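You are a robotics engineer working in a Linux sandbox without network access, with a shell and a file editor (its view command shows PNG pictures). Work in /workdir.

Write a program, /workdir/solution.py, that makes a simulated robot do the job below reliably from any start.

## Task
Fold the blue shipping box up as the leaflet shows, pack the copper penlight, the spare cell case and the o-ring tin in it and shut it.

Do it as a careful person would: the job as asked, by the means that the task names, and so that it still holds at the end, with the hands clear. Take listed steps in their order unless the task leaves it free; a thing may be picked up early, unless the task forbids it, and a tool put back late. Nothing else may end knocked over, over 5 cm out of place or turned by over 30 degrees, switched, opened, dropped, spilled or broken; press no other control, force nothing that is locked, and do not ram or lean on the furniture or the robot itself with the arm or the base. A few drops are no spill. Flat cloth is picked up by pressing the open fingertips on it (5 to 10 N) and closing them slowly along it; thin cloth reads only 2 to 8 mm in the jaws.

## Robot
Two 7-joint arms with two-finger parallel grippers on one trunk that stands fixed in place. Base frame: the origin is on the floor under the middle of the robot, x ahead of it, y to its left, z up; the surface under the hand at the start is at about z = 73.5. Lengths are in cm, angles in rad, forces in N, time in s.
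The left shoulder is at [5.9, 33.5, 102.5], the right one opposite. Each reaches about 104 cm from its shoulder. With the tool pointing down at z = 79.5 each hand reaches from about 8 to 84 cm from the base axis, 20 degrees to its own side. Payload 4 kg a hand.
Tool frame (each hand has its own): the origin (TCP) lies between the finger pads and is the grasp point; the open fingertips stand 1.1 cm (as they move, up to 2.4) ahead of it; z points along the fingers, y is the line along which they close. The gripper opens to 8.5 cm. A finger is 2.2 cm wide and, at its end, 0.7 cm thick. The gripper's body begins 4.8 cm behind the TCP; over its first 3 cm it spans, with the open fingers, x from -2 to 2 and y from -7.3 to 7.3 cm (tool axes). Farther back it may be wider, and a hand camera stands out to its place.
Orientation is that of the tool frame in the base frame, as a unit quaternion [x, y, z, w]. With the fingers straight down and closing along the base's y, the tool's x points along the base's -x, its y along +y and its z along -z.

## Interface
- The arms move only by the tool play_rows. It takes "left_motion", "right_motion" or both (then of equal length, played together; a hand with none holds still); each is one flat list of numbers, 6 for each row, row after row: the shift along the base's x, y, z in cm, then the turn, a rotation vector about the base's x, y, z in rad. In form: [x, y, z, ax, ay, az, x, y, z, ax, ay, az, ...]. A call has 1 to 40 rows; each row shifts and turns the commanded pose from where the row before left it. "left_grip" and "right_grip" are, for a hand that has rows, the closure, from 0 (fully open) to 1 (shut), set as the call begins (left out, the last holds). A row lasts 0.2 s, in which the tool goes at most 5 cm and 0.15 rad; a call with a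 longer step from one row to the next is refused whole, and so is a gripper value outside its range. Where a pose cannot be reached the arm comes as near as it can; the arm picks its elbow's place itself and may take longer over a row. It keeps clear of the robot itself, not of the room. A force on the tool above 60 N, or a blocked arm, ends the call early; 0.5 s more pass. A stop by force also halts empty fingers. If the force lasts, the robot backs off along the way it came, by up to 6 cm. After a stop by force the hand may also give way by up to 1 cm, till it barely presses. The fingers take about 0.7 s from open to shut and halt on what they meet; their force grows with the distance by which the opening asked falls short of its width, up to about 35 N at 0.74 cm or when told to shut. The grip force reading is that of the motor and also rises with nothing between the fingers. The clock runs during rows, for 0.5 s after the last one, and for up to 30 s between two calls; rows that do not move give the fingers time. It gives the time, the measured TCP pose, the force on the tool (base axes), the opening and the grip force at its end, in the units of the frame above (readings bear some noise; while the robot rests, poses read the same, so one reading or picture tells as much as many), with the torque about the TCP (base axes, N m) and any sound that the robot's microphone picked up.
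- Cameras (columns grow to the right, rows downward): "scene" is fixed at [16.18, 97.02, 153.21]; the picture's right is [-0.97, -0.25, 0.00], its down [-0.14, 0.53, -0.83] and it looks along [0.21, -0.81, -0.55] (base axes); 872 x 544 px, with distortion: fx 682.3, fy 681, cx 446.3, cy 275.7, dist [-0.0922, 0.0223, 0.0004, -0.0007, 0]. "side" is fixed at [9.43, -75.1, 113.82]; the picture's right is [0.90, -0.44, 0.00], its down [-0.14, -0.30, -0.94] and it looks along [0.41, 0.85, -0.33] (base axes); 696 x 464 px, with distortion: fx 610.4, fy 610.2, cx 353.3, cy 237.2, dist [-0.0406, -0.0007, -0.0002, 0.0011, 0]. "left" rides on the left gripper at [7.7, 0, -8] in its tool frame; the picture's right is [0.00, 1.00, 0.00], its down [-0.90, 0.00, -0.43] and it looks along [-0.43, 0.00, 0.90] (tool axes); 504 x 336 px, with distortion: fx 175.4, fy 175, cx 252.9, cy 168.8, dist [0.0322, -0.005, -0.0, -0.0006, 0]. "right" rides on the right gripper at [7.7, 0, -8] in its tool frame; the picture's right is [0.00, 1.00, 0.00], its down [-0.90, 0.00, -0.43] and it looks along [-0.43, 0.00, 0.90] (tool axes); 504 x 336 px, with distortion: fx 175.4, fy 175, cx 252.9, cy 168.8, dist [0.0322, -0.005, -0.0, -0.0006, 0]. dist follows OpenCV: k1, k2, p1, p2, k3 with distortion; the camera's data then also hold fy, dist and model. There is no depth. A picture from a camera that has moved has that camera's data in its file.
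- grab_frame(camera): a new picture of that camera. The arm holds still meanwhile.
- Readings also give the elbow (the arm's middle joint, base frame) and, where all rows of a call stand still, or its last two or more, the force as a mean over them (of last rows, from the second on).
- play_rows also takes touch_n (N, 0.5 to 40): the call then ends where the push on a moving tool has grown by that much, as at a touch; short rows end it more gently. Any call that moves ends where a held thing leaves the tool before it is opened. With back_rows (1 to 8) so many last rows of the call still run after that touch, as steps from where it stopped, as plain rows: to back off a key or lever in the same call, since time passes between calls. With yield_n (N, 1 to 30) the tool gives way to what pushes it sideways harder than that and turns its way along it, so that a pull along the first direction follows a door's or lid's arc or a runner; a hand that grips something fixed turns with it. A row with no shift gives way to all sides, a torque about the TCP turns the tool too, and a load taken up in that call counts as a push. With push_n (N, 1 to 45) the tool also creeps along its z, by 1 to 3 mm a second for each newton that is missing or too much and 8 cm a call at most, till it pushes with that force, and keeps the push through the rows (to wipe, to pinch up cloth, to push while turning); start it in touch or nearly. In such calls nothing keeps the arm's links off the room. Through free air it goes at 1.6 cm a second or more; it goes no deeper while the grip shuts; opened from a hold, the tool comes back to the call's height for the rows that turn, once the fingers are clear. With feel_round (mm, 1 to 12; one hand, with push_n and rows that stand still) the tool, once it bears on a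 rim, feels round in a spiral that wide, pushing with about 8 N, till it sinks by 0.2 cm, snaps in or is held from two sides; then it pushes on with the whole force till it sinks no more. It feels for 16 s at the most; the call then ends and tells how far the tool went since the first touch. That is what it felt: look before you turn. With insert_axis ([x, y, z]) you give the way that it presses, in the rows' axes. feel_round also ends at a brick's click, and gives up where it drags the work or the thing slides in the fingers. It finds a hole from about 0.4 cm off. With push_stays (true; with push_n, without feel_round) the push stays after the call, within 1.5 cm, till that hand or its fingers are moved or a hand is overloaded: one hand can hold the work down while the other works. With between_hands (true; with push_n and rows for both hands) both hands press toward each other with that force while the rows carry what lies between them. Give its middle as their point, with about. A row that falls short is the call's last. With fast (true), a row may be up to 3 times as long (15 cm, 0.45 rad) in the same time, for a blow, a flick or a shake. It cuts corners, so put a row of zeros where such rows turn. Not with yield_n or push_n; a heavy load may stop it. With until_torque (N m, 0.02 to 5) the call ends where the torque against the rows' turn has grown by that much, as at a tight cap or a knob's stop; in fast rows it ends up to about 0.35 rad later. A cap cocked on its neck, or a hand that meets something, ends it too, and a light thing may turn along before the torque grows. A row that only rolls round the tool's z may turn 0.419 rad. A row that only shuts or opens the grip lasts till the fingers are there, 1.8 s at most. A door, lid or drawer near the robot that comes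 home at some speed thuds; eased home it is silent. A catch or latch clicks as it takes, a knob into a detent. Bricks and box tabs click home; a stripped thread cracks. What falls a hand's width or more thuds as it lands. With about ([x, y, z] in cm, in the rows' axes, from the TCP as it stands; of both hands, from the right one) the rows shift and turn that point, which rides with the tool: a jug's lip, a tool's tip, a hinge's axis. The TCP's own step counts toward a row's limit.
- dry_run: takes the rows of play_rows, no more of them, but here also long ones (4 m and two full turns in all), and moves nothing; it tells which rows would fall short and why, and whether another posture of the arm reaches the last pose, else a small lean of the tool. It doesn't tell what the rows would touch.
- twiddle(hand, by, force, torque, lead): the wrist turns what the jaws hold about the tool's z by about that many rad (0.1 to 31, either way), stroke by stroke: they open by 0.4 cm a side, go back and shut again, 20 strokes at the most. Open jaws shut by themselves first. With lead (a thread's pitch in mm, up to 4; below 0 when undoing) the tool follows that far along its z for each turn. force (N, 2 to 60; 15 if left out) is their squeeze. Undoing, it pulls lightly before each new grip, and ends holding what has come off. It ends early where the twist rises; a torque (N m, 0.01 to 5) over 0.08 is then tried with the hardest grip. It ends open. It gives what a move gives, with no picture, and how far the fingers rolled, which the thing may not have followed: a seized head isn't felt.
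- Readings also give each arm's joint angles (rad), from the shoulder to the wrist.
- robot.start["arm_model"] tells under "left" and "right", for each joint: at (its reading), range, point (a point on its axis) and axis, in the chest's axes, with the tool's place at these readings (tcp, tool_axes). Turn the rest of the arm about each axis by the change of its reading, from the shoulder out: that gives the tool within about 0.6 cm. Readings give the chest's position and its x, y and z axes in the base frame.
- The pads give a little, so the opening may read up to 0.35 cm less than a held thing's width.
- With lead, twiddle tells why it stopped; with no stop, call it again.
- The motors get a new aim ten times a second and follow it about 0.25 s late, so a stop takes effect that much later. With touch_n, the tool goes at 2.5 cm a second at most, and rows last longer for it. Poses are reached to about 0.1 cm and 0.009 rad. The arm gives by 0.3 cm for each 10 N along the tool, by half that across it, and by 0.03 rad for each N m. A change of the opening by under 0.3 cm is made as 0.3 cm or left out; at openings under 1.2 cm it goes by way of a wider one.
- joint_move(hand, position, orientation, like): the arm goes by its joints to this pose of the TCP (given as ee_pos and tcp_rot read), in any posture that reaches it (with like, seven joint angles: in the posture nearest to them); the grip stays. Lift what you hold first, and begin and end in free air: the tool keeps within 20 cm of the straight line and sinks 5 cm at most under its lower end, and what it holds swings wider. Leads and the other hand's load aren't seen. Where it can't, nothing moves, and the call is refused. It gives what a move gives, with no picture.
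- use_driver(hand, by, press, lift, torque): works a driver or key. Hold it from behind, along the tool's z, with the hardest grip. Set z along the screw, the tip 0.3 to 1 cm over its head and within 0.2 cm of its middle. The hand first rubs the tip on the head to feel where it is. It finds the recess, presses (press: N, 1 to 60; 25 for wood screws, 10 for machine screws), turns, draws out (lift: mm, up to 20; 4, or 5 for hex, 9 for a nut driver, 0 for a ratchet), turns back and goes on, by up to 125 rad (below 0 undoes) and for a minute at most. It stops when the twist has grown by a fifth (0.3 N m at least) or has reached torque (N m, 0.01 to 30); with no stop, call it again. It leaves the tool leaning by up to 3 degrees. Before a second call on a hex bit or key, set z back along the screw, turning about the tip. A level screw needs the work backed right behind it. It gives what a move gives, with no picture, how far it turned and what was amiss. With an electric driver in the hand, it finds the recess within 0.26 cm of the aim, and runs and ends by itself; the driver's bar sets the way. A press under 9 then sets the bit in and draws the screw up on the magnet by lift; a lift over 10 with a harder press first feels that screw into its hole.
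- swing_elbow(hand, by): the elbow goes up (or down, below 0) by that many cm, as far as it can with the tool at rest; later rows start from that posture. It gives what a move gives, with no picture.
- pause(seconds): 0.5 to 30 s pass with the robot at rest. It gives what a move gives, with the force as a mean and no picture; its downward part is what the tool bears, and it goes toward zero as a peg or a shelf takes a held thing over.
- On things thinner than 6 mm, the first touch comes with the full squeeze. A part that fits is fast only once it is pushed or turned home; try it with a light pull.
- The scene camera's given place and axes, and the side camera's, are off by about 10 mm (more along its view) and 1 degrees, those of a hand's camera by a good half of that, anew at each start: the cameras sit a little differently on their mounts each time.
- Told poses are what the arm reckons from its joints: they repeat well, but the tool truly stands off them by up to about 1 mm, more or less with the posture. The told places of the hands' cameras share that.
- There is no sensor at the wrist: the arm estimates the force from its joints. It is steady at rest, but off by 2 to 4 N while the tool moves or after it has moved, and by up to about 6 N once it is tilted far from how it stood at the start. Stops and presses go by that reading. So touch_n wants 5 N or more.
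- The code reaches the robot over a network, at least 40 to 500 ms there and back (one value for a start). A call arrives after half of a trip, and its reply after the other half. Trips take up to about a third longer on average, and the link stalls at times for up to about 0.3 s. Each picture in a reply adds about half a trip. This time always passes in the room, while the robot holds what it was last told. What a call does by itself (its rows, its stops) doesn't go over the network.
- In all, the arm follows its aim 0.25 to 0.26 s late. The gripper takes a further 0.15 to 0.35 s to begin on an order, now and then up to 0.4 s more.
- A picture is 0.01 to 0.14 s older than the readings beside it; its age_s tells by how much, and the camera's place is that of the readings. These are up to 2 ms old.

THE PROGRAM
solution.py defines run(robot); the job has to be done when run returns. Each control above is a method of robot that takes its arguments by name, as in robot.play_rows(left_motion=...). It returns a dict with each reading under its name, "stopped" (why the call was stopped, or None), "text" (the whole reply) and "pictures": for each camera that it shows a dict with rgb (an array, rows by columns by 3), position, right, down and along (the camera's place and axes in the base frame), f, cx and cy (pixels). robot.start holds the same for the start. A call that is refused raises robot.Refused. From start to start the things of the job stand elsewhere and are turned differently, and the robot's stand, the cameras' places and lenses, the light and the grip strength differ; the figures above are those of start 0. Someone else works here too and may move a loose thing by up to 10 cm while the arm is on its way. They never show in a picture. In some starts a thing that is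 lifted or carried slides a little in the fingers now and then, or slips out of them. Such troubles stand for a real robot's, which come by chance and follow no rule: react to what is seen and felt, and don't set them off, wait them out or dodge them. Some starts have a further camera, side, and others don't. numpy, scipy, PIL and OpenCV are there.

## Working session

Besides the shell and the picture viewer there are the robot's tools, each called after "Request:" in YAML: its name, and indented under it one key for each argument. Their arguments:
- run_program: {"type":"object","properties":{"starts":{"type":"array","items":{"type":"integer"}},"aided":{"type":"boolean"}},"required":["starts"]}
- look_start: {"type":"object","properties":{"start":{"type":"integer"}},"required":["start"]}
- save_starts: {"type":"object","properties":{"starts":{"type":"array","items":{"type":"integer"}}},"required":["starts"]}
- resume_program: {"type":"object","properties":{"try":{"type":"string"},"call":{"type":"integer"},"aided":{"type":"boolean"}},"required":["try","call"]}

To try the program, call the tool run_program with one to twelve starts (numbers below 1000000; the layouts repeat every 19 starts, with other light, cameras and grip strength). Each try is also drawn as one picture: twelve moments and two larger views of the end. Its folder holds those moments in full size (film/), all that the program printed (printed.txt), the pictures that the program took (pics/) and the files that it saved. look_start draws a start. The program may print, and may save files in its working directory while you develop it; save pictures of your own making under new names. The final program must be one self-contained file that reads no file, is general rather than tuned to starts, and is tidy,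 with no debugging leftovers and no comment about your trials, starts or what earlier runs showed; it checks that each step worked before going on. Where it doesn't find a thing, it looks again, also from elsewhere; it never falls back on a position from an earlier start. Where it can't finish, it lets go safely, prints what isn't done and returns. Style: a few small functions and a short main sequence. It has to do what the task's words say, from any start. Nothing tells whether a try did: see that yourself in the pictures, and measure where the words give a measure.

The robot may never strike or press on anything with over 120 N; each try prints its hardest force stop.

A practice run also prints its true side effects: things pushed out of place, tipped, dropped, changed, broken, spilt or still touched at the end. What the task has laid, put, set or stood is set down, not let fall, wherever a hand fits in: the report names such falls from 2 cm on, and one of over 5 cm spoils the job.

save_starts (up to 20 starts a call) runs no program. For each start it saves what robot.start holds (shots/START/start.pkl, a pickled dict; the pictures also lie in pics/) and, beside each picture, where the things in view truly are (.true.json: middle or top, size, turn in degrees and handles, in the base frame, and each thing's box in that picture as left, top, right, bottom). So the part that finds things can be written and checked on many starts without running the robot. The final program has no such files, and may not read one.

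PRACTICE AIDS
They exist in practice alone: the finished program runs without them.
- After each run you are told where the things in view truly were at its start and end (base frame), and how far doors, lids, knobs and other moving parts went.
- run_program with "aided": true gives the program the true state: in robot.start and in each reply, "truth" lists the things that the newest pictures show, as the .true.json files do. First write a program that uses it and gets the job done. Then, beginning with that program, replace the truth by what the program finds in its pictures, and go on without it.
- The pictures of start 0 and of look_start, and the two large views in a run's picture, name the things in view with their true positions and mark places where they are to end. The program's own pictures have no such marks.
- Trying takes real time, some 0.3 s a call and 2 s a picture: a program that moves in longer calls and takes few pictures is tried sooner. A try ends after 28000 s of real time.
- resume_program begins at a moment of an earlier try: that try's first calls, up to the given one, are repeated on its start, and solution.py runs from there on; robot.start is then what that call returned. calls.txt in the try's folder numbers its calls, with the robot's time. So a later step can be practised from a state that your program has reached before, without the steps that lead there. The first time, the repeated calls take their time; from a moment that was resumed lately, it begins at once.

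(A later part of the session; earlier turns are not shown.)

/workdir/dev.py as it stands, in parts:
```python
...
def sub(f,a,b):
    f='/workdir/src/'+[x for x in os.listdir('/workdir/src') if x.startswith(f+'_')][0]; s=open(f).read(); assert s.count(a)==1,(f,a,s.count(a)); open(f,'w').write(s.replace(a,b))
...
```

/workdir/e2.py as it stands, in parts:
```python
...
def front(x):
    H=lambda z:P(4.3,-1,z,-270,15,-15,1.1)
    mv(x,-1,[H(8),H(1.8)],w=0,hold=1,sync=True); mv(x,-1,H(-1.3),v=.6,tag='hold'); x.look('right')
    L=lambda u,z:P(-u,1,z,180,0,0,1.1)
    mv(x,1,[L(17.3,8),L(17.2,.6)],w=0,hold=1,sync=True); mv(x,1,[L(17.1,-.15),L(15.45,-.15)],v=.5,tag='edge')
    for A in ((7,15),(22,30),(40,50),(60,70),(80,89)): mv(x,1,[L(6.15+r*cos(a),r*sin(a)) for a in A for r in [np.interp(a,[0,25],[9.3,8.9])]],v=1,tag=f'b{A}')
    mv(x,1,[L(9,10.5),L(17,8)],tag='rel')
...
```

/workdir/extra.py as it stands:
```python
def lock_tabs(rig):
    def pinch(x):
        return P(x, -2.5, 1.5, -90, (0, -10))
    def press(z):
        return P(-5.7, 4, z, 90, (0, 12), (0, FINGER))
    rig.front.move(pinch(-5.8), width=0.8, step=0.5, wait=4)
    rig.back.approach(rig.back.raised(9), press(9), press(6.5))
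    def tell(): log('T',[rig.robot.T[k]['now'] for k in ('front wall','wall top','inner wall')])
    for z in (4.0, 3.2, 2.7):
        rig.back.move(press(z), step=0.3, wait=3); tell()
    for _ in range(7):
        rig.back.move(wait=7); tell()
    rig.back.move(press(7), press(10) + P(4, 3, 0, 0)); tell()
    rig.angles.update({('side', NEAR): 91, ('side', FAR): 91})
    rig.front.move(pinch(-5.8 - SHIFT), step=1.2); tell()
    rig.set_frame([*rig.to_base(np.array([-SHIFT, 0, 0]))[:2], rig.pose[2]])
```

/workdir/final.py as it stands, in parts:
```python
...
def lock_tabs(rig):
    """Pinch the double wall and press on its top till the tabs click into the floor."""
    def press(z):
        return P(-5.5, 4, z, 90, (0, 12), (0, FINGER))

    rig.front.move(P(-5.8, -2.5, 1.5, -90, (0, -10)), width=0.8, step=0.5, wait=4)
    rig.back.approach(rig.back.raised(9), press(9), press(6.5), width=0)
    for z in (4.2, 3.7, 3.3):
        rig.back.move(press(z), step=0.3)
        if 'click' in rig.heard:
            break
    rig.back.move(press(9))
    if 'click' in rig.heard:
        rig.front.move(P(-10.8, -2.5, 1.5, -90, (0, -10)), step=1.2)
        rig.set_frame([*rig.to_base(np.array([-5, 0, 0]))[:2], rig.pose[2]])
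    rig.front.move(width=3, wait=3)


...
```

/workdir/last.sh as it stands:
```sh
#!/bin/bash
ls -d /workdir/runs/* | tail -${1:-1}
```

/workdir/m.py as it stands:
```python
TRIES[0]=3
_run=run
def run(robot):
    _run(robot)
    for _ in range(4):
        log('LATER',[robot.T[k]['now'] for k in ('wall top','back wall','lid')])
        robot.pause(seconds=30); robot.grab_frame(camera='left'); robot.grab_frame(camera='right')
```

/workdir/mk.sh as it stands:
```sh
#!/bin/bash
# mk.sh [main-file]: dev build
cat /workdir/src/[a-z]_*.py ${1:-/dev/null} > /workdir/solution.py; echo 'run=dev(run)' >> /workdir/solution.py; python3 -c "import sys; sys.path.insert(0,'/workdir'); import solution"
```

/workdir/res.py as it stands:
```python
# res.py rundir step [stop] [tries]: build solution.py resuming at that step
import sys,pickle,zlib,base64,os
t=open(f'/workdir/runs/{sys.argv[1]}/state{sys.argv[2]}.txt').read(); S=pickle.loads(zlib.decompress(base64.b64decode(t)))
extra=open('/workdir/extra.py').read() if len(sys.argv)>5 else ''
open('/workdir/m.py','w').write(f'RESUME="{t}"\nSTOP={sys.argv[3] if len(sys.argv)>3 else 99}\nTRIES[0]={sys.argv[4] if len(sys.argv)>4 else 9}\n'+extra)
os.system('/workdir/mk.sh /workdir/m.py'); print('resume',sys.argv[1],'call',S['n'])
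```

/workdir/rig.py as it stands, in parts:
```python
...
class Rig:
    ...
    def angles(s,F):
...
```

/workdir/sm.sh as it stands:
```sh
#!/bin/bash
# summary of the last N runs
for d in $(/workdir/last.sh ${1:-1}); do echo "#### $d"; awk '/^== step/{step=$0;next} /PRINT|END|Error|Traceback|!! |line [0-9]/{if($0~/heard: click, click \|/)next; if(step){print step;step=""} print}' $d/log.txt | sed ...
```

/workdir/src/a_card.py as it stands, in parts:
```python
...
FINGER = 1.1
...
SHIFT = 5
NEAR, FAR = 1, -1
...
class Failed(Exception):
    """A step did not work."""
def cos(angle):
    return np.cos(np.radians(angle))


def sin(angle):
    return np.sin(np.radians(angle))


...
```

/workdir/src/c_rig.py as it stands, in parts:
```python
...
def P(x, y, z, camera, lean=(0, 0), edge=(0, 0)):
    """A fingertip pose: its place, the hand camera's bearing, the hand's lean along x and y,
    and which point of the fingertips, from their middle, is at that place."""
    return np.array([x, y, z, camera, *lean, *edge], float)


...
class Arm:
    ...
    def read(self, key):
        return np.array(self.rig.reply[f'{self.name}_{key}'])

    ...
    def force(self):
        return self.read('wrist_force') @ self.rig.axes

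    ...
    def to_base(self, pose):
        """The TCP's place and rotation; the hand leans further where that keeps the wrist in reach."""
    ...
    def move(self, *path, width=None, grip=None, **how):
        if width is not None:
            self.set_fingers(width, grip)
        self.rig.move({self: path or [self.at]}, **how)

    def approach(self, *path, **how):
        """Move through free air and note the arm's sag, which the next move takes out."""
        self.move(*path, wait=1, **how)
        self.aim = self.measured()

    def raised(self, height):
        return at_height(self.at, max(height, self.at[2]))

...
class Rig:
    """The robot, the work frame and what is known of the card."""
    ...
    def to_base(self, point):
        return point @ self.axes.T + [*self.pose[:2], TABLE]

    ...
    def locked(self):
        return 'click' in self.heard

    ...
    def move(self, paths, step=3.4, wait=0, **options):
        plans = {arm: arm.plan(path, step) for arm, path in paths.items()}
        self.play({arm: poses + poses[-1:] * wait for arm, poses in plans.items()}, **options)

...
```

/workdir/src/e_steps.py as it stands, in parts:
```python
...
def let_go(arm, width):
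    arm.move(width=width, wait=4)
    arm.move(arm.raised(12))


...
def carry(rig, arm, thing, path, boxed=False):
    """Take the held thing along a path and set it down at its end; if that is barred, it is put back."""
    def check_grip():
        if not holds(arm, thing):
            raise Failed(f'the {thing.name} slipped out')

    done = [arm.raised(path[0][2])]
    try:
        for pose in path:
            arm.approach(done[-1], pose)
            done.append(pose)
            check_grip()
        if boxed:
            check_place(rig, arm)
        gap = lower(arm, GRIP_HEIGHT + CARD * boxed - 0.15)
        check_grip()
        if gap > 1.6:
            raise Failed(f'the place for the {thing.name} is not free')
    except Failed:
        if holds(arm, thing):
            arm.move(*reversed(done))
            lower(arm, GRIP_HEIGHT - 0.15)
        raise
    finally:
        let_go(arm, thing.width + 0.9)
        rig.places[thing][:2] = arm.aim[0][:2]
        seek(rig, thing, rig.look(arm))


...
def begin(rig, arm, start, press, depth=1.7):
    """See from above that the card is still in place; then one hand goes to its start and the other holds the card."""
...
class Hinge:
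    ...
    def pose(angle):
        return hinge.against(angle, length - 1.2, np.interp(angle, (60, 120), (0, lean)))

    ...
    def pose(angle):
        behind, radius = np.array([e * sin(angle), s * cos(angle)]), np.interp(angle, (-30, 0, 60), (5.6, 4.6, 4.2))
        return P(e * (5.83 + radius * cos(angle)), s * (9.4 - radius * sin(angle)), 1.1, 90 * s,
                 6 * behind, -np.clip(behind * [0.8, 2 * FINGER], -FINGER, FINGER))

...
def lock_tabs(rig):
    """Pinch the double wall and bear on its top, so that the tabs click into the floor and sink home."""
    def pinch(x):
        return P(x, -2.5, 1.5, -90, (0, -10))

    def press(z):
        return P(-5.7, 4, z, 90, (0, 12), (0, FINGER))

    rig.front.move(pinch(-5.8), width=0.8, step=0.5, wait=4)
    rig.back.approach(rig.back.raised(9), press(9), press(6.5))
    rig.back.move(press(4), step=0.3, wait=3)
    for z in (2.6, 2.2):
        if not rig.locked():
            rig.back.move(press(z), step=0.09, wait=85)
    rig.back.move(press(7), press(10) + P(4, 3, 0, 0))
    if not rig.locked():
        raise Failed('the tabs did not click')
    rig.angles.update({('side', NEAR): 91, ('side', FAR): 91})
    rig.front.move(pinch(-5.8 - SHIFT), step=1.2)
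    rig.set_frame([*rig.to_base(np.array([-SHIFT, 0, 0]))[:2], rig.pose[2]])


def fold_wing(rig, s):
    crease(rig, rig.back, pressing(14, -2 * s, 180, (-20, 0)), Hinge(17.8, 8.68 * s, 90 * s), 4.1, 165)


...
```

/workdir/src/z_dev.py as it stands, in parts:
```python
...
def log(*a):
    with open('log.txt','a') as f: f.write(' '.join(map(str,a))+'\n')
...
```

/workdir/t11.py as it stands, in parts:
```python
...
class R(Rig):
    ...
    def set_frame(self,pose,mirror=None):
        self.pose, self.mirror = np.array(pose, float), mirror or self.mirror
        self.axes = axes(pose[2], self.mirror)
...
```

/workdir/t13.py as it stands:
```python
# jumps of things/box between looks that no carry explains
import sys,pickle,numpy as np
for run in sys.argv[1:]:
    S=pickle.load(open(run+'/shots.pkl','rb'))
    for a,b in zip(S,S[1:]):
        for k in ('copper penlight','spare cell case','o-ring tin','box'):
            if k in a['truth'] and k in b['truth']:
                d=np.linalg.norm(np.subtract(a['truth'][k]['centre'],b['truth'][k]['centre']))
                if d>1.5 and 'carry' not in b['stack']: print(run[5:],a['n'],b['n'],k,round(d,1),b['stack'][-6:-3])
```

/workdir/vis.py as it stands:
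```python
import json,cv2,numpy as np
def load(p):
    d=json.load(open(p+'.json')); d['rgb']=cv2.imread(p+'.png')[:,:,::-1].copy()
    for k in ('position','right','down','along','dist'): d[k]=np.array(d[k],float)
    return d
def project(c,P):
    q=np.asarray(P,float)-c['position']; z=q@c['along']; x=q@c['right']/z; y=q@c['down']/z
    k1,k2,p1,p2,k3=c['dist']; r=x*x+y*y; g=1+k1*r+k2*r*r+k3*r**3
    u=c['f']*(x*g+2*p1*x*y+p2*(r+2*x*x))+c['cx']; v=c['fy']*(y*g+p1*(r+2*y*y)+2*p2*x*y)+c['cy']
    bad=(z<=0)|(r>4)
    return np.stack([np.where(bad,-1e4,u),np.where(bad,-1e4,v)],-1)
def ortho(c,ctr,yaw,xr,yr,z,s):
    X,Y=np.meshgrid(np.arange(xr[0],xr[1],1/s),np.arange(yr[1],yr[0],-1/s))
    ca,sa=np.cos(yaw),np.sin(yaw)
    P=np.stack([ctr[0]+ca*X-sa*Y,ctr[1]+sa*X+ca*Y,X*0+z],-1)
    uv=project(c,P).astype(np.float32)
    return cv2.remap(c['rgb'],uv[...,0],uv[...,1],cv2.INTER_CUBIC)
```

```bash
cd /workdir && ./sm.sh 4 220 | grep -v 'left the tool' | head -60; for d in $(./last.sh 4); do grep -h 'LATER\|heard\|met 0.[0-6]' $d/log.txt | cut -c1-140; done;  python3 t13.py $(./last.sh 4) | grep -v "box.*inspect"
```

```text
#### /workdir/runs/064_start45
== step 15 call 272 pack the o-ring tin
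PRINT pack the o-ring tin: the o-ring tin slipped out
[347] 941s
#### /workdir/runs/064_start54
== step 8 call 141 lock the front wall
[327] 891s
#### /workdir/runs/064_start55
== step 8 call 155 lock the front wall
PRINT lock the front wall: the tabs did not click
[187] 496s stand_back b:19.80,0.15,19.92 F -0,-0,-1 e9 f:-10.23,-0.05,19.93 F 1,1,-0 w3.0 e13 !! heard: thud | box -2.7,-0.0 -8 FW=51 TOP=39 IW=78 nS=85 nEf=86 fS=86 fEf=85
== step 13 call 272 pack the copper penlight
PRINT pack the copper penlight: the copper penlight slipped out
[407] 1053s
#### /workdir/runs/064_start56
== step 8 call 125 lock the front wall
[315] 873s
[164] 435s lock_tabs b:-6.02,3.77,4.94 F 7,6,45 w0.0 e5 !! heard: click, click | box -0.1,-0.1 0 tilt3 TOP=91 IW=90
LATER [92.3, 87.4, 93.4]
LATER [92.3, 87.4, 93.4]
LATER [92.3, 87.4, 93.4]
LATER [92.3, 87.4, 93.4]
[165] 431s lock_tabs b:-6.03,3.88,5.03 F 7,7,34 w0.0 e5 !! heard: click, click | box -0.2,-0.1 -0 tilt2 TOP=80 IW=100
LATER [78.5, 87.4, 93.4]
LATER [78.5, 87.4, 93.4]
LATER [78.5, 87.4, 93.4]
LATER [78.5, 87.4, 93.4]
[187] 496s stand_back b:19.80,0.15,19.92 F -0,-0,-1 w0.0 e9 f:-10.23,-0.05,19.93 F 1,1,-0 w3.0 e13 !! heard: thud | box -2.7,-0.0 -8 FW=51 T
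[211] 550s lock_tabs b:-5.90,3.82,5.03 F 8,5,42 w0.0 e5 !! heard: click, click | TOP=81 IW=99
LATER [80.1, 87.4, 93.5]
LATER [80.1, 87.4, 93.5]
LATER [80.1, 87.4, 93.5]
LATER [80.1, 87.4, 93.5]
[150] 404s lock_tabs b:-5.90,3.83,5.00 F 9,6,43 w0.0 e6 !! heard: click, click | box -0.1,0.0 0 tilt2 TOP=86 IW=94
LATER [87.5, 87.3, 92.5]
LATER [87.5, 87.3, 92.5]
LATER [87.5, 87.3, 92.5]
LATER [87.5, 87.3, 92.5]
```

```bash
cd /workdir && for d in $(./last.sh 4); do grep -h 'lock_tabs' $d/log.txt | sed 's/ w0.0//; s/!! stopped.*| /| /' | cut -c1-140; echo; done; sed -n '/^\[172\]/,/^\[177\]/p' runs/064_start55/log.txt | sed 's/!! stopped.*| /| /'| cut -c1-150
```

```text
[161] 421s lock_tabs f:-5.60,-2.59,2.09 F 3,1,14 w1.5 e20 (oth 5,1,32) | box -0.0,-0.0 -1 TOP=36 IW=130
[162] 424s lock_tabs (oth 4,2,9) b:-5.75,4.09,6.52 F -0,-1,0 e5 | TOP=46 IW=126
[163] 427s lock_tabs (oth 1,0,7) b:-5.80,3.84,5.28 F 4,3,26 e5 | box -0.0,-0.0 0 tilt2 TOP=57 IW=120
[164] 435s lock_tabs b:-6.02,3.77,4.94 F 7,6,45 e5 !! heard: click, click | box -0.1,-0.1 0 tilt3 TOP=91 IW=90
[165] 444s lock_tabs b:-6.03,3.72,4.91 F 6,5,44 e5 | box -0.2,-0.1 1 tilt2 TOP=94 IW=86
[166] 449s lock_tabs b:-6.05,3.71,4.90 F 6,5,44 e5 | 
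[167] 450s lock_tabs b:-1.68,6.88,9.94 F -0,-1,0 e5 | box -0.0,0.1 0
[168] 453s lock_tabs f:-10.87,-2.52,1.52 F 2,1,1 w0.9 e21 | box -5.0,-0.0 0

[162] 417s lock_tabs (oth 4,2,28) f:-5.88,-2.68,2.10 F -1,-0,14 w1.2 e15 | TOP=48 IW=125
[163] 419s lock_tabs b:-5.73,4.00,6.41 F -2,1,-1 e5 (oth -2,-1,12) | TOP=56 IW=121 nS=90 fS=90
[164] 422s lock_tabs b:-5.87,3.92,5.27 F 3,4,17 e5 (oth -3,-2,9) | box -0.1,-0.1 -0 tilt1 TOP=59
[165] 431s lock_tabs b:-6.03,3.88,5.03 F 7,7,34 e5 !! heard: click, click | box -0.2,-0.1 -0 tilt2 TOP=80 IW=100
[166] 440s lock_tabs b:-6.07,3.85,5.02 F 6,7,33 e5 | box -0.2,-0.1 1 tilt1
[167] 444s lock_tabs b:-6.08,3.85,5.05 F 6,6,33 e5 | 
[168] 446s lock_tabs b:-1.69,6.90,10.00 F -1,0,1 e6 (oth -1,-3,6) | box -0.0,0.1 1
[169] 447s lock_tabs f:-10.73,-2.46,1.56 F 4,-2,3 w1.0 e15 | box -4.8,0.2 -0

[175] 441s lock_tabs (oth 8,1,33) f:-5.65,-2.72,2.24 F 3,3,16 w1.3 e17 | TOP=41 IW=129
[176] 443s lock_tabs b:-5.70,3.89,6.41 F 1,-0,0 e6 (oth 1,2,12) | TOP=54 IW=123
[177] 446s lock_tabs b:-5.94,4.04,5.19 F 5,2,21 e6 (oth -0,0,8) | box 0.2,-0.1 -1 tilt2 TOP=60 IW=119
[178] 455s lock_tabs b:-6.66,3.83,4.56 F -1,3,30 e6 | box 0.2,-0.1 -1 TOP=64 IW=116
[179] 464s lock_tabs b:-6.65,3.82,4.54 F -1,3,29 e6 | 
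[180] 468s lock_tabs b:-6.64,3.82,4.53 F -1,3,29 e6 | 
[181] 477s lock_tabs b:-6.66,3.84,4.49 F -0,4,34 e6 | TOP=68 IW=112
[182] 485s lock_tabs b:-6.66,3.83,4.47 F -0,3,34 e6 | 
[183] 488s lock_tabs b:-6.66,3.83,4.47 F -1,3,34 e6 | TOP=70 IW=110
[184] 489s lock_tabs b:-1.68,7.04,9.90 F 2,-1,-1 e7 | box 0.1,0.0 0 TOP=68 IW=112
[208] 536s lock_tabs (oth 6,-1,30) f:-6.04,-2.49,1.73 F -2,1,3 w0.9 e16 | TOP=60 IW=120
[209] 539s lock_tabs b:-5.74,4.07,6.47 F -0,-1,-1 e5 | box -0.0,-0.1 0
[210] 542s lock_tabs b:-5.79,3.89,5.20 F 5,1,22 e5 | box -0.0,-0.1 0 tilt1 TOP=65 IW=115
[211] 550s lock_tabs b:-5.90,3.82,5.03 F 8,5,42 e5 !! heard: click, click | TOP=81 IW=99
[212] 559s lock_tabs b:-5.96,3.73,5.02 F 7,4,41 e5 | box -0.2,-0.1 1 tilt1
[213] 564s lock_tabs b:-5.98,3.71,5.02 F 7,4,41 e5 | 
[214] 565s lock_tabs b:-1.65,6.93,9.95 F -1,-1,-1 e5 | box 0.1,0.0 0
[215] 566s lock_tabs f:-10.86,-2.52,1.57 F 2,1,-0 w1.0 e16 | box -4.9,-0.1 0

[147] 389s lock_tabs (oth 9,2,37) f:-5.61,-2.67,2.23 F -0,-0,13 w1.6 e20 | TOP=34 IW=131
[148] 392s lock_tabs b:-5.78,3.92,6.34 F 0,-0,0 e7 (oth -2,2,12) | box -0.1,0.0 -1 TOP=47 IW=126
[149] 395s lock_tabs b:-5.78,3.92,5.27 F 5,3,22 e6 (oth -3,1,9) | box -0.1,0.0 -1 tilt1 TOP=58 IW=120
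[150] 404s lock_tabs b:-5.90,3.83,5.00 F 9,6,43 e6 !! heard: click, click | box -0.1,0.0 0 tilt2 TOP=86 IW=94
[151] 413s lock_tabs b:-5.94,3.79,4.97 F 8,5,42 e6 | box -0.2,0.0 1 tilt1 TOP=89 IW=91
[152] 418s lock_tabs b:-5.97,3.79,4.97 F 8,4,41 e6 | 
[153] 419s lock_tabs b:-1.66,7.02,9.95 F -0,-2,0 e7 | box 0.1,0.1 0
[154] 421s lock_tabs f:-10.81,-2.43,1.53 F 2,1,2 w1.0 e20 | box -5.0,0.2 0

[172] 437s raise_front_wall f:-6.25,-2.65,2.02 F 2,1,1 w2.2 e30 | box 0.2,-0.1 -1 FW=90 TOP=12 IW=137 nEf=90 fEf=90
[173] 438s raise_front_wall b:4.30,0.98,0.18 F 8,2,34 w0.0 e0 f:-6.30,-2.64,1.96 F 4,1,4 w2.2 e30 | 
[174] 439s raise_front_wall (oth 8,1,33) f:-6.13,-2.67,2.38 F 5,1,7 w1.8 e23 | TOP=20
[175] 441s lock_tabs (oth 8,1,33) f:-5.65,-2.72,2.24 F 3,3,16 w1.3 e17 | TOP=41 IW=129
[176] 443s lock_tabs b:-5.70,3.89,6.41 F 1,-0,0 w0.0 e6 (oth 1,2,12) | TOP=54 IW=123
[177] 446s lock_tabs b:-5.94,4.04,5.19 F 5,2,21 w0.0 e6 (oth -0,0,8) | box 0.2,-0.1 -1 tilt2 TOP=60 IW=119
```

```bash
cd /workdir && python3 - <<'E'
from dev import *
sub('e','return P(-5.7, 4, z, 90','return P(-5.5, 4, z, 90')
sub('e','''    rig.back.move(press(4), step=0.3, wait=3)
    for z in (2.6, 2.2):
        if not rig.locked():
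            rig.back.move(press(z), step=0.09, wait=85)
    rig.back.move(press(7), press(10) + P(4, 3, 0, 0))
''','''    for z in (4.0, 3.2, 2.7, 2.3, 2.2):
        if not rig.locked():
            rig.back.move(press(z), step=0.3, wait=5)
    rig.back.move(press(7), P(0, 7, 11, 90), P(18, 4, 12, 90))
''')
sub('e','"""Pinch the double wall and bear on its top, so that the tabs click into the floor and sink home."""','"""Pinch the double wall and press on its top till the tabs click into the floor."""')
sub('e','''    finally:
        let_go(arm, 3)
''','''    finally:
        let_go(arm, 3)
    seat_tabs(rig)
''')
sub('e','''def fold_wing(rig, s):
''','''def seat_tabs(rig):
    """Bear on the double wall for a while, so that its tabs sink right home."""
    begin(rig, rig.back, rig.back.at, P(-5.8, 0, 5.2, 180))
    rig.front.move(wait=70, push_n=45)
    rig.front.approach(rig.front.raised(12))


def fold_wing(rig, s):
''')
E
python3 res.py 064_start54 8 9 1
```

```text
resume 064_start54 call 141
```

Request:
resume_program:
  try: "064_start54"
  call: 141
  aided: true

```text
start 54: the program ran to its end; ended at 461 s after 40 calls; force stops 0; side effects: none; picture: runs/065_start54/film.png
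truly, at the start (base frame, cm): blue shipping box middle [46.3, -13.0, 73.6], turned -88.0 degrees; copper penlight middle [58.1, 13.2, 74.5], turned 47.0 degrees; blue shipping box inside top [46.5, -13.0, 73.8], turned -88.0 degrees; spare cell case middle [56.7, -32.1, 74.4], turned 148.0 degrees; o-ring tin middle [28.9, -30.0, 74.4], turned 0.0 degrees; blue shipping box left back ear middle [54.5, -1.2, 73.6], turned to 0.0 degrees (shut 90.0, open 0.0); yellow fuse middle [50.5, 24.5, 75.6], turned -90.0 degrees; blue shipping box left side middle [45.9, -1.4, 73.6], turned to 0.0 degrees (shut 90.0, open 0.0); blue shipping box left lid wing middle [62.9, -2.0, 73.6], turned to 0.0 degrees (shut 90.0, open 0.0); fuse stand middle [50.5, 24.5, 74.2], turned -90.0 degrees; pack cell middle [37.6, 25.8, 77.1], turned -90.0 degrees; blue shipping box left front ear middle [37.2, -1.7, 73.6], turned to -0.0 degrees (shut 90.0, open 0.0); spacer sleeve middle [46.0, 31.5, 75.8], turned -90.0 degrees; blue shipping box back wall middle [54.9, -12.7, 73.6], turned to -0.0 degrees (shut 90.0, open 0.0); blue shipping box right front ear middle [38.0, -24.8, 73.6], turned to -0.0 degrees (shut 90.0, open 0.0); blue shipping box right side middle [46.7, -24.5, 73.6], turned to 0.0 degrees (shut 90.0, open 0.0)
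truly, at the end (base frame, cm): blue shipping box middle [43.3, -43.7, 75.1], turned -16.0 degrees; copper penlight middle [58.1, 13.2, 74.5], turned 47.0 degrees; blue shipping box inside top [43.4, -43.5, 75.2], turned -16.0 degrees; spare cell case middle [62.6, -35.0, 74.4], turned 133.0 degrees; o-ring tin middle [29.8, 10.2, 74.4], turned 0.0 degrees; lamp thumb nut middle [46.5, -60.0, 82.3], turned -90.0 degrees; blue shipping box inner wall middle [41.3, -50.3, 80.4], turned to 76.7 degrees (shut 90.0, open 0.0); blue shipping box wall top middle [40.7, -52.5, 79.4], turned to 34.8 degrees (shut 90.0, open 0.0); front frame middle [46.5, -65.0, 81.1], turned -90.0 degrees; blue shipping box right front ear middle [47.8, -51.2, 78.1], turned to 86.1 degrees (shut 90.0, open 0.0); cover pane middle [46.5, -65.0, 80.4], turned -90.0 degrees; blue shipping box front wall middle [41.2, -51.1, 77.2], turned to 50.0 degrees (shut 90.0, open 0.0); blue shipping box left front ear middle [35.4, -47.7, 77.7], turned to 85.9 degrees (shut 90.0, open 0.0); reflector block middle [46.5, -65.0, 79.2], turned -90.0 degrees; blue shipping box right side middle [52.3, -46.2, 77.8], turned to 85.4 degrees (shut 90.0, open 0.0); spacer plate middle [46.5, -65.0, 78.0], turned -90.0 degrees
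truly, parts that move: blue shipping box left back ear turns from 90 (shut) to 0 (open) degrees: 0 at the start, -21.1 to 158.9 on the way, 85.5 at the end; blue shipping box left side turns from 90 (shut) to 0 (open) degrees: 0 at the start, 0 to 143.7 on the way, 89.2 at the end; blue shipping box left lid wing turns from 90 (shut) to 0 (open) degrees: 0 at the start, 0 to 0.5 on the way, 0.5 at the end; blue shipping box left front ear turns from 90 (shut) to 0 (open) degrees: -0 at the start, -21.2 to 158.8 on the way, 85.9 at the end; blue shipping box back wall turns from 90 (shut) to 0 (open) degrees: -0 at the start, -0.4 to 1.4 on the way, -0.4 at the end; blue shipping box right front ear turns from 90 (shut) to 0 (open) degrees: -0 at the start, -19.9 to 159.1 on the way, 86.1 at the end; blue shipping box right side turns from 90 (shut) to 0 (open) degrees: 0 at the start, 0 to 143.2 on the way, 85.4 at the end; blue shipping box front wall turns from 90 (shut) to 0 (open) degrees: -0 at the start, -0.1 to 91.3 on the way, 50 at the end
```

```bash
cd /workdir; sed -n '/lock_tabs/,$p' $(./last.sh)/log.txt | sed 's/ w0.0//; s/!! stopped.*left the tool.*| /| /' | cut -c1-170 | head -32
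```

```text
[160] 415s lock_tabs (oth 5,2,28) f:-5.87,-2.63,2.11 F -1,-1,14 w1.2 e15 | TOP=46 IW=126
[161] 418s lock_tabs b:-5.53,4.04,6.48 F -0,0,1 e5 (oth -2,-1,13) | TOP=54 IW=123
[162] 422s lock_tabs b:-5.59,3.93,5.26 F 4,4,18 e5 (oth -4,-0,12) | box -0.1,-0.1 -0 tilt1 TOP=60 IW=120
[163] 424s lock_tabs b:-5.70,3.92,5.23 F 8,6,29 e5 (oth -5,-1,10) | 
[164] 426s lock_tabs b:-5.76,3.91,5.22 F 10,7,36 e5 (oth -5,-2,10) | box -0.2,-0.1 -0 tilt2
[165] 428s lock_tabs b:-5.79,3.89,5.22 F 10,8,41 e5 (oth -6,-2,10) | 
[166] 430s lock_tabs b:-5.84,3.88,5.21 F 11,8,42 e5 (oth -6,-3,10) | TOP=62 IW=117
[167] 432s lock_tabs b:17.99,4.01,12.05 F 0,-0,0 e11 (oth -3,-1,8) | box -0.1,-0.1 -0
[168] 435s let_go f:-5.88,-2.54,1.51 F 2,-2,2 w3.0 e15 | box -0.8,-0.1 -0 FW=88 TOP=46 IW=106
[169] 436s let_go f:-5.85,-2.53,12.04 F -0,-3,0 w3.1 e15 | box -1.7,-0.2 -0 tilt19 TOP=42 IW=102
PRINT lock the front wall: the tabs did not click
[170] 438s stand_back b:19.94,0.12,19.95 F -2,-0,-0 e10 f:-10.21,-0.26,20.09 F 1,-2,-0 w3.1 e11 | box -7.0,0.4 1 tilt36 FW=84 TOP=39 IW=98
[171] 0s observe look l | 
[172] 0s observe look r | 
   fit 43.09,-19.61,77.54 87,85,84,83,86,91,78,9 met 0.25
   err -7.04,0.43 0.7 IW 74/98 FW 6/84
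[173] 442s stand_back b:19.69,2.72,19.90 F 0,2,-1 e10 f:-9.90,-2.81,20.09 F 2,-2,-0 w3.1 e11 | box -6.9,-1.8 10 tilt37
[174] 452s inspect b:19.61,2.76,20.01 F -1,0,-0 e12 | box -6.9,-1.8 10 tilt36
[175] 454s inspect b:19.52,2.85,28.01 F 1,1,0 e10 f:-9.91,-2.81,28.01 F 1,-2,1 w3.1 e10 | box -8.7,-2.4 13 tilt52 FW=80 TOP=37 IW=91
[176] 0s observe look l | 
[177] 0s observe look r | 
   find spare cell case 60.98,-35.00,78.69 true [62.6, -35.0, 74.4] 223.0 0
   fit 44.95,-30.46,71.66 89,78,84,83,85,91,75,12 met 0.24
   err -8.66,-2.42 12.7 IW 74/91 FW 0/80
[178] 458s stand_back b:18.72,5.72,19.95 F -1,-1,0 e7 f:-9.06,-5.75,20.00 F 3,-1,-0 w3.0 e12 | box -1.1,-2.2 6 tilt3 FW=50 TOP=35 IW=77 nEf=86 fS=85 fEf=86
[179] 460s inspect b:18.76,5.70,30.06 F -0,-1,-1 e6 f:-9.05,-5.67,29.96 F 1,-1,1 w3.0 e11 | 
[180] 0s observe look l | 
[181] 0s observe look r | 
   find spare cell case 62.44,-34.94,45.00 true [62.6, -35.0, 74.4] 223.0 0
   fit 43.22,-43.52,73.63 87,84,84,84,84,91,66,53 met 0.75
   err -0.15,-0.13 0.4 FW 53/50
END no more tries
```

```bash
cd /workdir && python3 - <<'E'
from dev import *
sub('e','        let_go(arm, 3)\n','        let_go(arm, 8)\n')
E
cat > extra.py <<'E'
def lock_tabs(rig):
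    def pinch(x):
        return P(x, -2.5, 1.5, -90, (0, -10))
    def press(z):
        return P(-5.5, 4, z, 90, (0, 12), (0, FINGER))
    def tell():
        a=[rig.robot.T[k]['now'] for k in ('front wall','wall top','inner wall')]; c=np.cumsum(a)
        log('T',a,'tab x %.2f z %.2f'%(-6.15-cos(c)@[4.8,.66,5],.15+sin(c)@[4.8,.66,5]),'grip',rig.front.read('grasp_force'),rig.front.read('width'),[rig.robot.T[k]['now'] for k in ('left side','right side','left front ear','right front ear')])
    rig.front.move(pinch(-5.8), width=0.8, step=0.5, wait=4); tell()
    rig.back.approach(rig.back.raised(9), press(9), press(6.5)); tell()
    for z in (4.0, 3.2):
        rig.back.move(press(z), step=0.3, wait=5); tell()
    for w in (1.25,1.6,0.8):
        rig.front.move(width=w,wait=7); tell()
    rig.back.move(press(7), P(0, 7, 11, 90), P(18, 4, 12, 90)); tell()
    if not rig.locked(): raise Failed('no click')
    rig.angles.update({('side', NEAR): 91, ('side', FAR): 91})
    rig.front.move(pinch(-5.8 - SHIFT), step=1.2); tell()
    rig.set_frame([*rig.to_base(np.array([-SHIFT, 0, 0]))[:2], rig.pose[2]])
E
python3 res.py 064_start54 8 8 1 x
```

```text
resume 064_start54 call 141
```

Request:
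resume_program:
  try: "064_start54"
  call: 141
  aided: true

```text
start 54: the program ran to its end; ended at 469 s after 43 calls; force stops 0; side effects: none; picture: runs/066_start54/film.png
truly, at the start (base frame, cm): blue shipping box middle [46.3, -13.0, 73.6], turned -88.0 degrees; copper penlight middle [58.1, 13.2, 74.5], turned 47.0 degrees; blue shipping box inside top [46.5, -13.0, 73.8], turned -88.0 degrees; spare cell case middle [56.7, -32.1, 74.4], turned 148.0 degrees; o-ring tin middle [28.9, -30.0, 74.4], turned 0.0 degrees; blue shipping box left back ear middle [54.5, -1.2, 73.6], turned to 0.0 degrees (shut 90.0, open 0.0); yellow fuse middle [50.5, 24.5, 75.6], turned -90.0 degrees; blue shipping box left side middle [45.9, -1.4, 73.6], turned to 0.0 degrees (shut 90.0, open 0.0); blue shipping box left lid wing middle [62.9, -2.0, 73.6], turned to 0.0 degrees (shut 90.0, open 0.0); fuse stand middle [50.5, 24.5, 74.2], turned -90.0 degrees; pack cell middle [37.6, 25.8, 77.1], turned -90.0 degrees; blue shipping box left front ear middle [37.2, -1.7, 73.6], turned to -0.0 degrees (shut 90.0, open 0.0); spacer sleeve middle [46.0, 31.5, 75.8], turned -90.0 degrees; blue shipping box back wall middle [54.9, -12.7, 73.6], turned to -0.0 degrees (shut 90.0, open 0.0); blue shipping box right front ear middle [38.0, -24.8, 73.6], turned to -0.0 degrees (shut 90.0, open 0.0); blue shipping box right side middle [46.7, -24.5, 73.6], turned to 0.0 degrees (shut 90.0, open 0.0)
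truly, at the end (base frame, cm): blue shipping box middle [43.8, -20.8, 73.7], turned -1.0 degrees; copper penlight middle [58.1, 13.2, 74.5], turned 47.0 degrees; blue shipping box inside top [43.8, -20.7, 73.8], turned -1.0 degrees; spare cell case middle [62.6, -35.0, 74.4], turned 133.0 degrees; o-ring tin middle [29.8, 10.2, 74.4], turned 0.0 degrees; blue shipping box wall top middle [43.7, -26.7, 78.5], turned to 90.0 degrees (shut 90.0, open 0.0); blue shipping box inner wall middle [43.7, -26.3, 76.1], turned to 89.1 degrees (shut 90.0, open 0.0); blue shipping box front wall middle [43.7, -27.0, 76.1], turned to 89.4 degrees (shut 90.0, open 0.0); blue shipping box right front ear middle [49.9, -26.8, 76.0], turned to 89.6 degrees (shut 90.0, open 0.0); blue shipping box left front ear middle [37.5, -26.6, 76.0], turned to 89.6 degrees (shut 90.0, open 0.0); blue shipping box lid flap middle [44.2, 3.4, 73.6], turned to -0.0 degrees (shut 90.0, open 0.0); blue shipping box right side middle [52.9, -21.0, 76.1], turned to 90.5 degrees (shut 90.0, open 0.0); blue shipping box left side middle [34.6, -20.7, 76.1], turned to 90.6 degrees (shut 90.0, open 0.0); blue shipping box lid middle [44.0, -4.2, 73.7], turned to 0.0 degrees (shut 90.0, open 0.0); blue shipping box right back ear middle [50.3, -14.9, 76.0], turned to 86.0 degrees (shut 90.0, open 0.0); blue shipping box left back ear middle [37.4, -14.7, 76.0], turned to 86.1 degrees (shut 90.0, open 0.0)
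truly, parts that move: blue shipping box left back ear turns from 90 (shut) to 0 (open) degrees: 0 at the start, 0 to 86.4 on the way, 86.1 at the end; blue shipping box left side turns from 90 (shut) to 0 (open) degrees: 0 at the start, 0 to 90.7 on the way, 90.6 at the end; blue shipping box left lid wing turns from 90 (shut) to 0 (open) degrees: 0 at the start, 0 to 0.5 on the way, 0.5 at the end; blue shipping box left front ear turns from 90 (shut) to 0 (open) degrees: -0 at the start, -0 to 96.5 on the way, 89.6 at the end; blue shipping box back wall turns from 90 (shut) to 0 (open) degrees: -0 at the start, -1 to 1.2 on the way, -0 at the end; blue shipping box right front ear turns from 90 (shut) to 0 (open) degrees: -0 at the start, -0 to 95.7 on the way, 89.6 at the end; blue shipping box right side turns from 90 (shut) to 0 (open) degrees: 0 at the start, 0 to 90.7 on the way, 90.5 at the end; blue shipping box inner wall turns from 90 (shut) to 0 (open) degrees: 69.3 at the start, 69.2 to 139.3 on the way, 89.1 at the end
```

```bash
cd /workdir; sed -n '/lock_tabs/,$p' $(./last.sh)/log.txt | sed 's/ w0.0//; s/!! stopped.*left the tool.*| /| /' | cut -c1-170 | head -42
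```

```text
[162] 416s lock_tabs (oth 4,0,28) f:-5.83,-2.59,2.08 F -3,-0,16 w1.4 e15 | TOP=39 IW=129
T [90.7, 39.3, 129.3] tab x -4.74 z 0.54 grip 20.0 1.41 [90.4, 90.4, 90.1, 90.1]
[163] 419s lock_tabs b:-5.52,3.92,6.41 F -1,2,-1 e5 (oth -4,0,13) | TOP=50 IW=124
T [90.6, 50.3, 124.2] tab x -5.16 z 0.38 grip 13.2 1.17 [90.6, 90.6, 90.0, 90.0]
[164] 422s lock_tabs b:-5.66,4.01,5.30 F 3,6,19 e5 (oth -5,-1,11) | box -0.1,-0.2 -0 tilt1 TOP=58 IW=120
T [90.5, 57.9, 120.5] tab x -5.45 z 0.30 grip 7.8 0.97 [90.7, 90.7, 90.0, 90.0]
[165] 424s lock_tabs b:-5.71,3.97,5.20 F 7,9,29 e5 (oth -6,-2,8) | box -0.1,-0.2 -0 tilt2 TOP=68 IW=112
T [90.1, 68.3, 111.7] tab x -5.54 z 0.19 grip 7.5 0.97 [90.7, 90.7, 89.7, 89.7]
[166] 428s lock_tabs (oth 2,6,25) f:-6.17,-2.69,1.74 F -2,-4,-0 w1.2 e15 !! heard: click, click | box -0.2,-0.2 -0 tilt4 TOP=80 IW=98
T [89.5, 80.5, 98.5] tab x -5.41 z 0.07 grip 0.4 1.23 [90.6, 90.6, 89.6, 89.6]
[167] 430s lock_tabs (oth 1,4,24) f:-6.16,-2.67,1.74 F -0,-2,0 w1.6 e15 | box -0.3,-0.2 1 tilt4
T [89.5, 80.5, 98.5] tab x -5.41 z 0.07 grip 0.2 1.65 [90.6, 90.6, 89.6, 89.6]
[168] 432s lock_tabs (oth 4,5,25) f:-6.22,-2.67,1.73 F 0,-3,1 w1.0 e15 | box -0.3,-0.2 1 tilt1
T [89.6, 81.2, 99.3] tab x -5.54 z 0.06 grip 7.2 0.99 [90.6, 90.6, 89.6, 89.6]
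[169] 435s lock_tabs b:17.95,4.01,11.95 F -2,1,-1 e11 | box -0.3,-0.2 -0
T [89.6, 81.2, 99.3] tab x -5.54 z 0.06 grip 6.4 0.97 [90.6, 90.6, 89.6, 89.6]
[170] 437s lock_tabs f:-10.61,-2.67,1.71 F 4,-2,4 w1.0 e14 | box -4.7,-0.2 -0
T [89.6, 81.2, 99.3] tab x -5.54 z 0.06 grip 6.3 0.97 [90.6, 90.6, 89.6, 89.6]
[171] 438s let_go f:-5.79,-2.57,1.44 F 2,-2,1 w8.0 e14 | box 0.2,-0.2 -0 TOP=78 IW=101
[172] 440s let_go f:-5.77,-2.54,11.96 F 2,-2,0 w8.0 e14 | 
[173] 441s begin f:-5.74,-2.64,19.98 F -0,-2,-1 e13 | 
[174] 446s begin f:-5.83,-2.49,19.96 F 1,-2,1 e6 | 
[175] 447s begin b:22.99,3.97,11.97 F -1,-0,-1 e11 f:-5.75,0.05,12.01 F 2,-2,1 w0.0 e6 | 
[176] 0s observe look l | 
[177] 448s begin b:23.00,3.96,11.98 F -1,-0,-1 e11 f:-5.72,0.01,6.46 F 1,-1,3 w0.0 e6 | 
[178] 450s begin f:-5.75,-0.07,5.00 F -6,-4,35 e6 | TOP=88 IW=92
[179] 459s seat_tabs f:-5.71,-0.09,4.97 F -5,-2,44 e6 | TOP=92 IW=89
[180] 466s seat_tabs f:-5.68,-0.08,5.00 F -5,-2,46 e6 | 
[181] 467s seat_tabs f:-5.64,0.55,11.49 F 1,-2,-1 e6 | box 0.4,-0.1 -0
[182] 468s stand_back b:24.85,0.22,20.00 F -0,1,-0 e11 f:-5.17,-0.22,20.06 F 1,-1,-1 w0.0 e5 | 
[183] 0s observe look l | 
[184] 0s observe look r | 
   fit 43.83,-20.84,88.95 92,92,87,87,86,92 met 0.98
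   err 0.04,0.03 0.1 FW 90/89
END stop
```

```bash
cd /workdir && python3 - <<'E'
from dev import *
sub('e','''    rig.front.move(pinch(-5.8), width=0.8, step=0.5, wait=4)
''','''    rig.front.move(pinch(-5.8), width=1.2, step=0.5, wait=4)
''')
sub('e','''    for z in (4.0, 3.2, 2.7, 2.3, 2.2):
        if not rig.locked():
            rig.back.move(press(z), step=0.3, wait=5)
''','''    for z in (3.2, 2.9, 2.7, 2.5):
        rig.back.move(press(4.3), press(z), step=0.3, wait=3)
        for width in (0.8, 1.2):
            rig.front.move(width=width, wait=7)
        if rig.locked():
            break
''')
sub('e','''    rig.front.move(pinch(-5.8 - SHIFT), step=1.2)
''','''    rig.front.move(width=0.8, wait=4)
    rig.front.move(pinch(-5.8 - SHIFT), step=1.2)
''')
sub('e','"""Pinch the double wall and press on its top till the tabs click into the floor."""','"""Press on the double wall, pinching and easing it till the tabs click into the floor."""')
sub('e','rig.front.move(wait=70, push_n=45)','rig.front.move(wait=35, push_n=44)')
E
cat > extra.py <<'E'
_move=Rig.move
def move(rig,*a,**k):
    _move(rig,*a,**k)
    if sys._getframe(2).f_code.co_name=='lock_tabs':
        a=[rig.robot.T[k]['now'] for k in ('front wall','wall top','inner wall')]; c=np.cumsum(a)
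        log('T',a,'tab x %.2f z %.2f'%(-6.15-cos(c)@[4.8,.66,5],.15+sin(c)@[4.8,.66,5]),'grip',rig.front.read('grasp_force'),rig.front.read('width'),'F',rig.back.force(),rig.heard)
Rig.move=move
E
python3 res.py 064_start54 8 8 1 x
```

```text
resume 064_start54 call 141
```

Request:
resume_program:
  try: "064_start54"
  call: 141
  aided: true

```text
start 54: the program ran to its end; ended at 459 s after 40 calls; force stops 0; side effects: none; picture: runs/067_start54/film.png
truly, at the start (base frame, cm): blue shipping box middle [46.3, -13.0, 73.6], turned -88.0 degrees; copper penlight middle [58.1, 13.2, 74.5], turned 47.0 degrees; blue shipping box inside top [46.5, -13.0, 73.8], turned -88.0 degrees; spare cell case middle [56.7, -32.1, 74.4], turned 148.0 degrees; o-ring tin middle [28.9, -30.0, 74.4], turned 0.0 degrees; blue shipping box left back ear middle [54.5, -1.2, 73.6], turned to 0.0 degrees (shut 90.0, open 0.0); yellow fuse middle [50.5, 24.5, 75.6], turned -90.0 degrees; blue shipping box left side middle [45.9, -1.4, 73.6], turned to 0.0 degrees (shut 90.0, open 0.0); blue shipping box left lid wing middle [62.9, -2.0, 73.6], turned to 0.0 degrees (shut 90.0, open 0.0); fuse stand middle [50.5, 24.5, 74.2], turned -90.0 degrees; pack cell middle [37.6, 25.8, 77.1], turned -90.0 degrees; blue shipping box left front ear middle [37.2, -1.7, 73.6], turned to -0.0 degrees (shut 90.0, open 0.0); spacer sleeve middle [46.0, 31.5, 75.8], turned -90.0 degrees; blue shipping box back wall middle [54.9, -12.7, 73.6], turned to -0.0 degrees (shut 90.0, open 0.0); blue shipping box right front ear middle [38.0, -24.8, 73.6], turned to -0.0 degrees (shut 90.0, open 0.0); blue shipping box right side middle [46.7, -24.5, 73.6], turned to 0.0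 degrees (shut 90.0, open 0.0)
truly, at the end (base frame, cm): blue shipping box middle [43.7, -21.0, 73.7], turned -1.0 degrees; copper penlight middle [58.1, 13.2, 74.5], turned 47.0 degrees; blue shipping box inside top [43.7, -20.8, 73.8], turned -1.0 degrees; spare cell case middle [62.6, -35.0, 74.4], turned 133.0 degrees; o-ring tin middle [29.8, 10.2, 74.4], turned 0.0 degrees; blue shipping box wall top middle [43.6, -26.9, 78.5], turned to 89.9 degrees (shut 90.0, open 0.0); blue shipping box inner wall middle [43.6, -26.5, 76.1], turned to 89.2 degrees (shut 90.0, open 0.0); blue shipping box front wall middle [43.6, -27.2, 76.1], turned to 89.4 degrees (shut 90.0, open 0.0); blue shipping box right front ear middle [49.9, -26.9, 76.1], turned to 89.6 degrees (shut 90.0, open 0.0); blue shipping box left front ear middle [37.4, -26.7, 76.1], turned to 89.6 degrees (shut 90.0, open 0.0); blue shipping box lid flap middle [44.1, 3.2, 73.7], turned to -0.0 degrees (shut 90.0, open 0.0); blue shipping box right side middle [52.9, -21.1, 76.1], turned to 90.0 degrees (shut 90.0, open 0.0); blue shipping box left side middle [34.6, -20.9, 76.1], turned to 90.0 degrees (shut 90.0, open 0.0); blue shipping box lid middle [44.0, -4.4, 73.7], turned to 0.0 degrees (shut 90.0, open 0.0); blue shipping box right back ear middle [50.3, -15.1, 76.0], turned to 86.1 degrees (shut 90.0, open 0.0); blue shipping box left back ear middle [37.4, -14.9, 76.0], turned to 86.1 degrees (shut 90.0, open 0.0)
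truly, parts that move: blue shipping box left back ear turns from 90 (shut) to 0 (open) degrees: 0 at the start, 0 to 86.4 on the way, 86.1 at the end; blue shipping box left side turns from 90 (shut) to 0 (open) degrees: 0 at the start, 0 to 90.1 on the way, 90 at the end; blue shipping box left lid wing turns from 90 (shut) to 0 (open) degrees: 0 at the start, 0 to 0.5 on the way, 0.5 at the end; blue shipping box left front ear turns from 90 (shut) to 0 (open) degrees: -0 at the start, -0 to 98.2 on the way, 89.6 at the end; blue shipping box back wall turns from 90 (shut) to 0 (open) degrees: -0 at the start, -1.2 to 1.3 on the way, -0 at the end; blue shipping box right front ear turns from 90 (shut) to 0 (open) degrees: -0 at the start, -0 to 97.3 on the way, 89.6 at the end; blue shipping box right side turns from 90 (shut) to 0 (open) degrees: 0 at the start, 0 to 90.1 on the way, 90 at the end; blue shipping box inner wall turns from 90 (shut) to 0 (open) degrees: 69.3 at the start, 69.2 to 138.2 on the way, 89.2 at the end
```

```bash
cd /workdir; grep '^T\|PRINT\|seat' $(./last.sh)/log.txt | cut -c1-150; python3 res.py 061_start47 8 8 1 x
```

```text
T [90.6, 40.3, 127.7] tab x -4.68 z 0.55 grip 8.9 1.47 F [ 3.88  1.95 28.6 ] 
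T [89.5, 70.3, 104.7] tab x -5.09 z 0.20 grip 7.4 1.41 F [ 9.52  6.82 27.1 ] 
T [89.7, 76.4, 103.9] tab x -5.53 z 0.11 grip 7.0 0.99 F [ 8.62  6.61 24.3 ] 
T [89.5, 80.7, 98.3] tab x -5.41 z 0.06 grip 1.7 1.28 F [ 2.76  3.43 17.7 ] click, click
T [89.5, 80.7, 98.3] tab x -5.41 z 0.06 grip 0.1 1.23 F [ 0.02 -1.8  -1.8 ] click, click
T [89.6, 80.5, 99.9] tab x -5.53 z 0.06 grip 6.0 0.97 F [ 0.32 -1.9  -2.  ] click, click
T [89.6, 80.5, 99.9] tab x -5.53 z 0.06 grip 5.9 0.97 F [ 0.32 -1.8  -2.1 ] click, click
[177] 456s seat_tabs f:-5.71,-0.11,4.99 F -6,-2,43 w0.0 e6 | TOP=91 IW=89
[178] 457s seat_tabs f:-5.60,0.43,11.57 F 2,-2,0 w0.0 e6 | 
resume 061_start47 call 165
```

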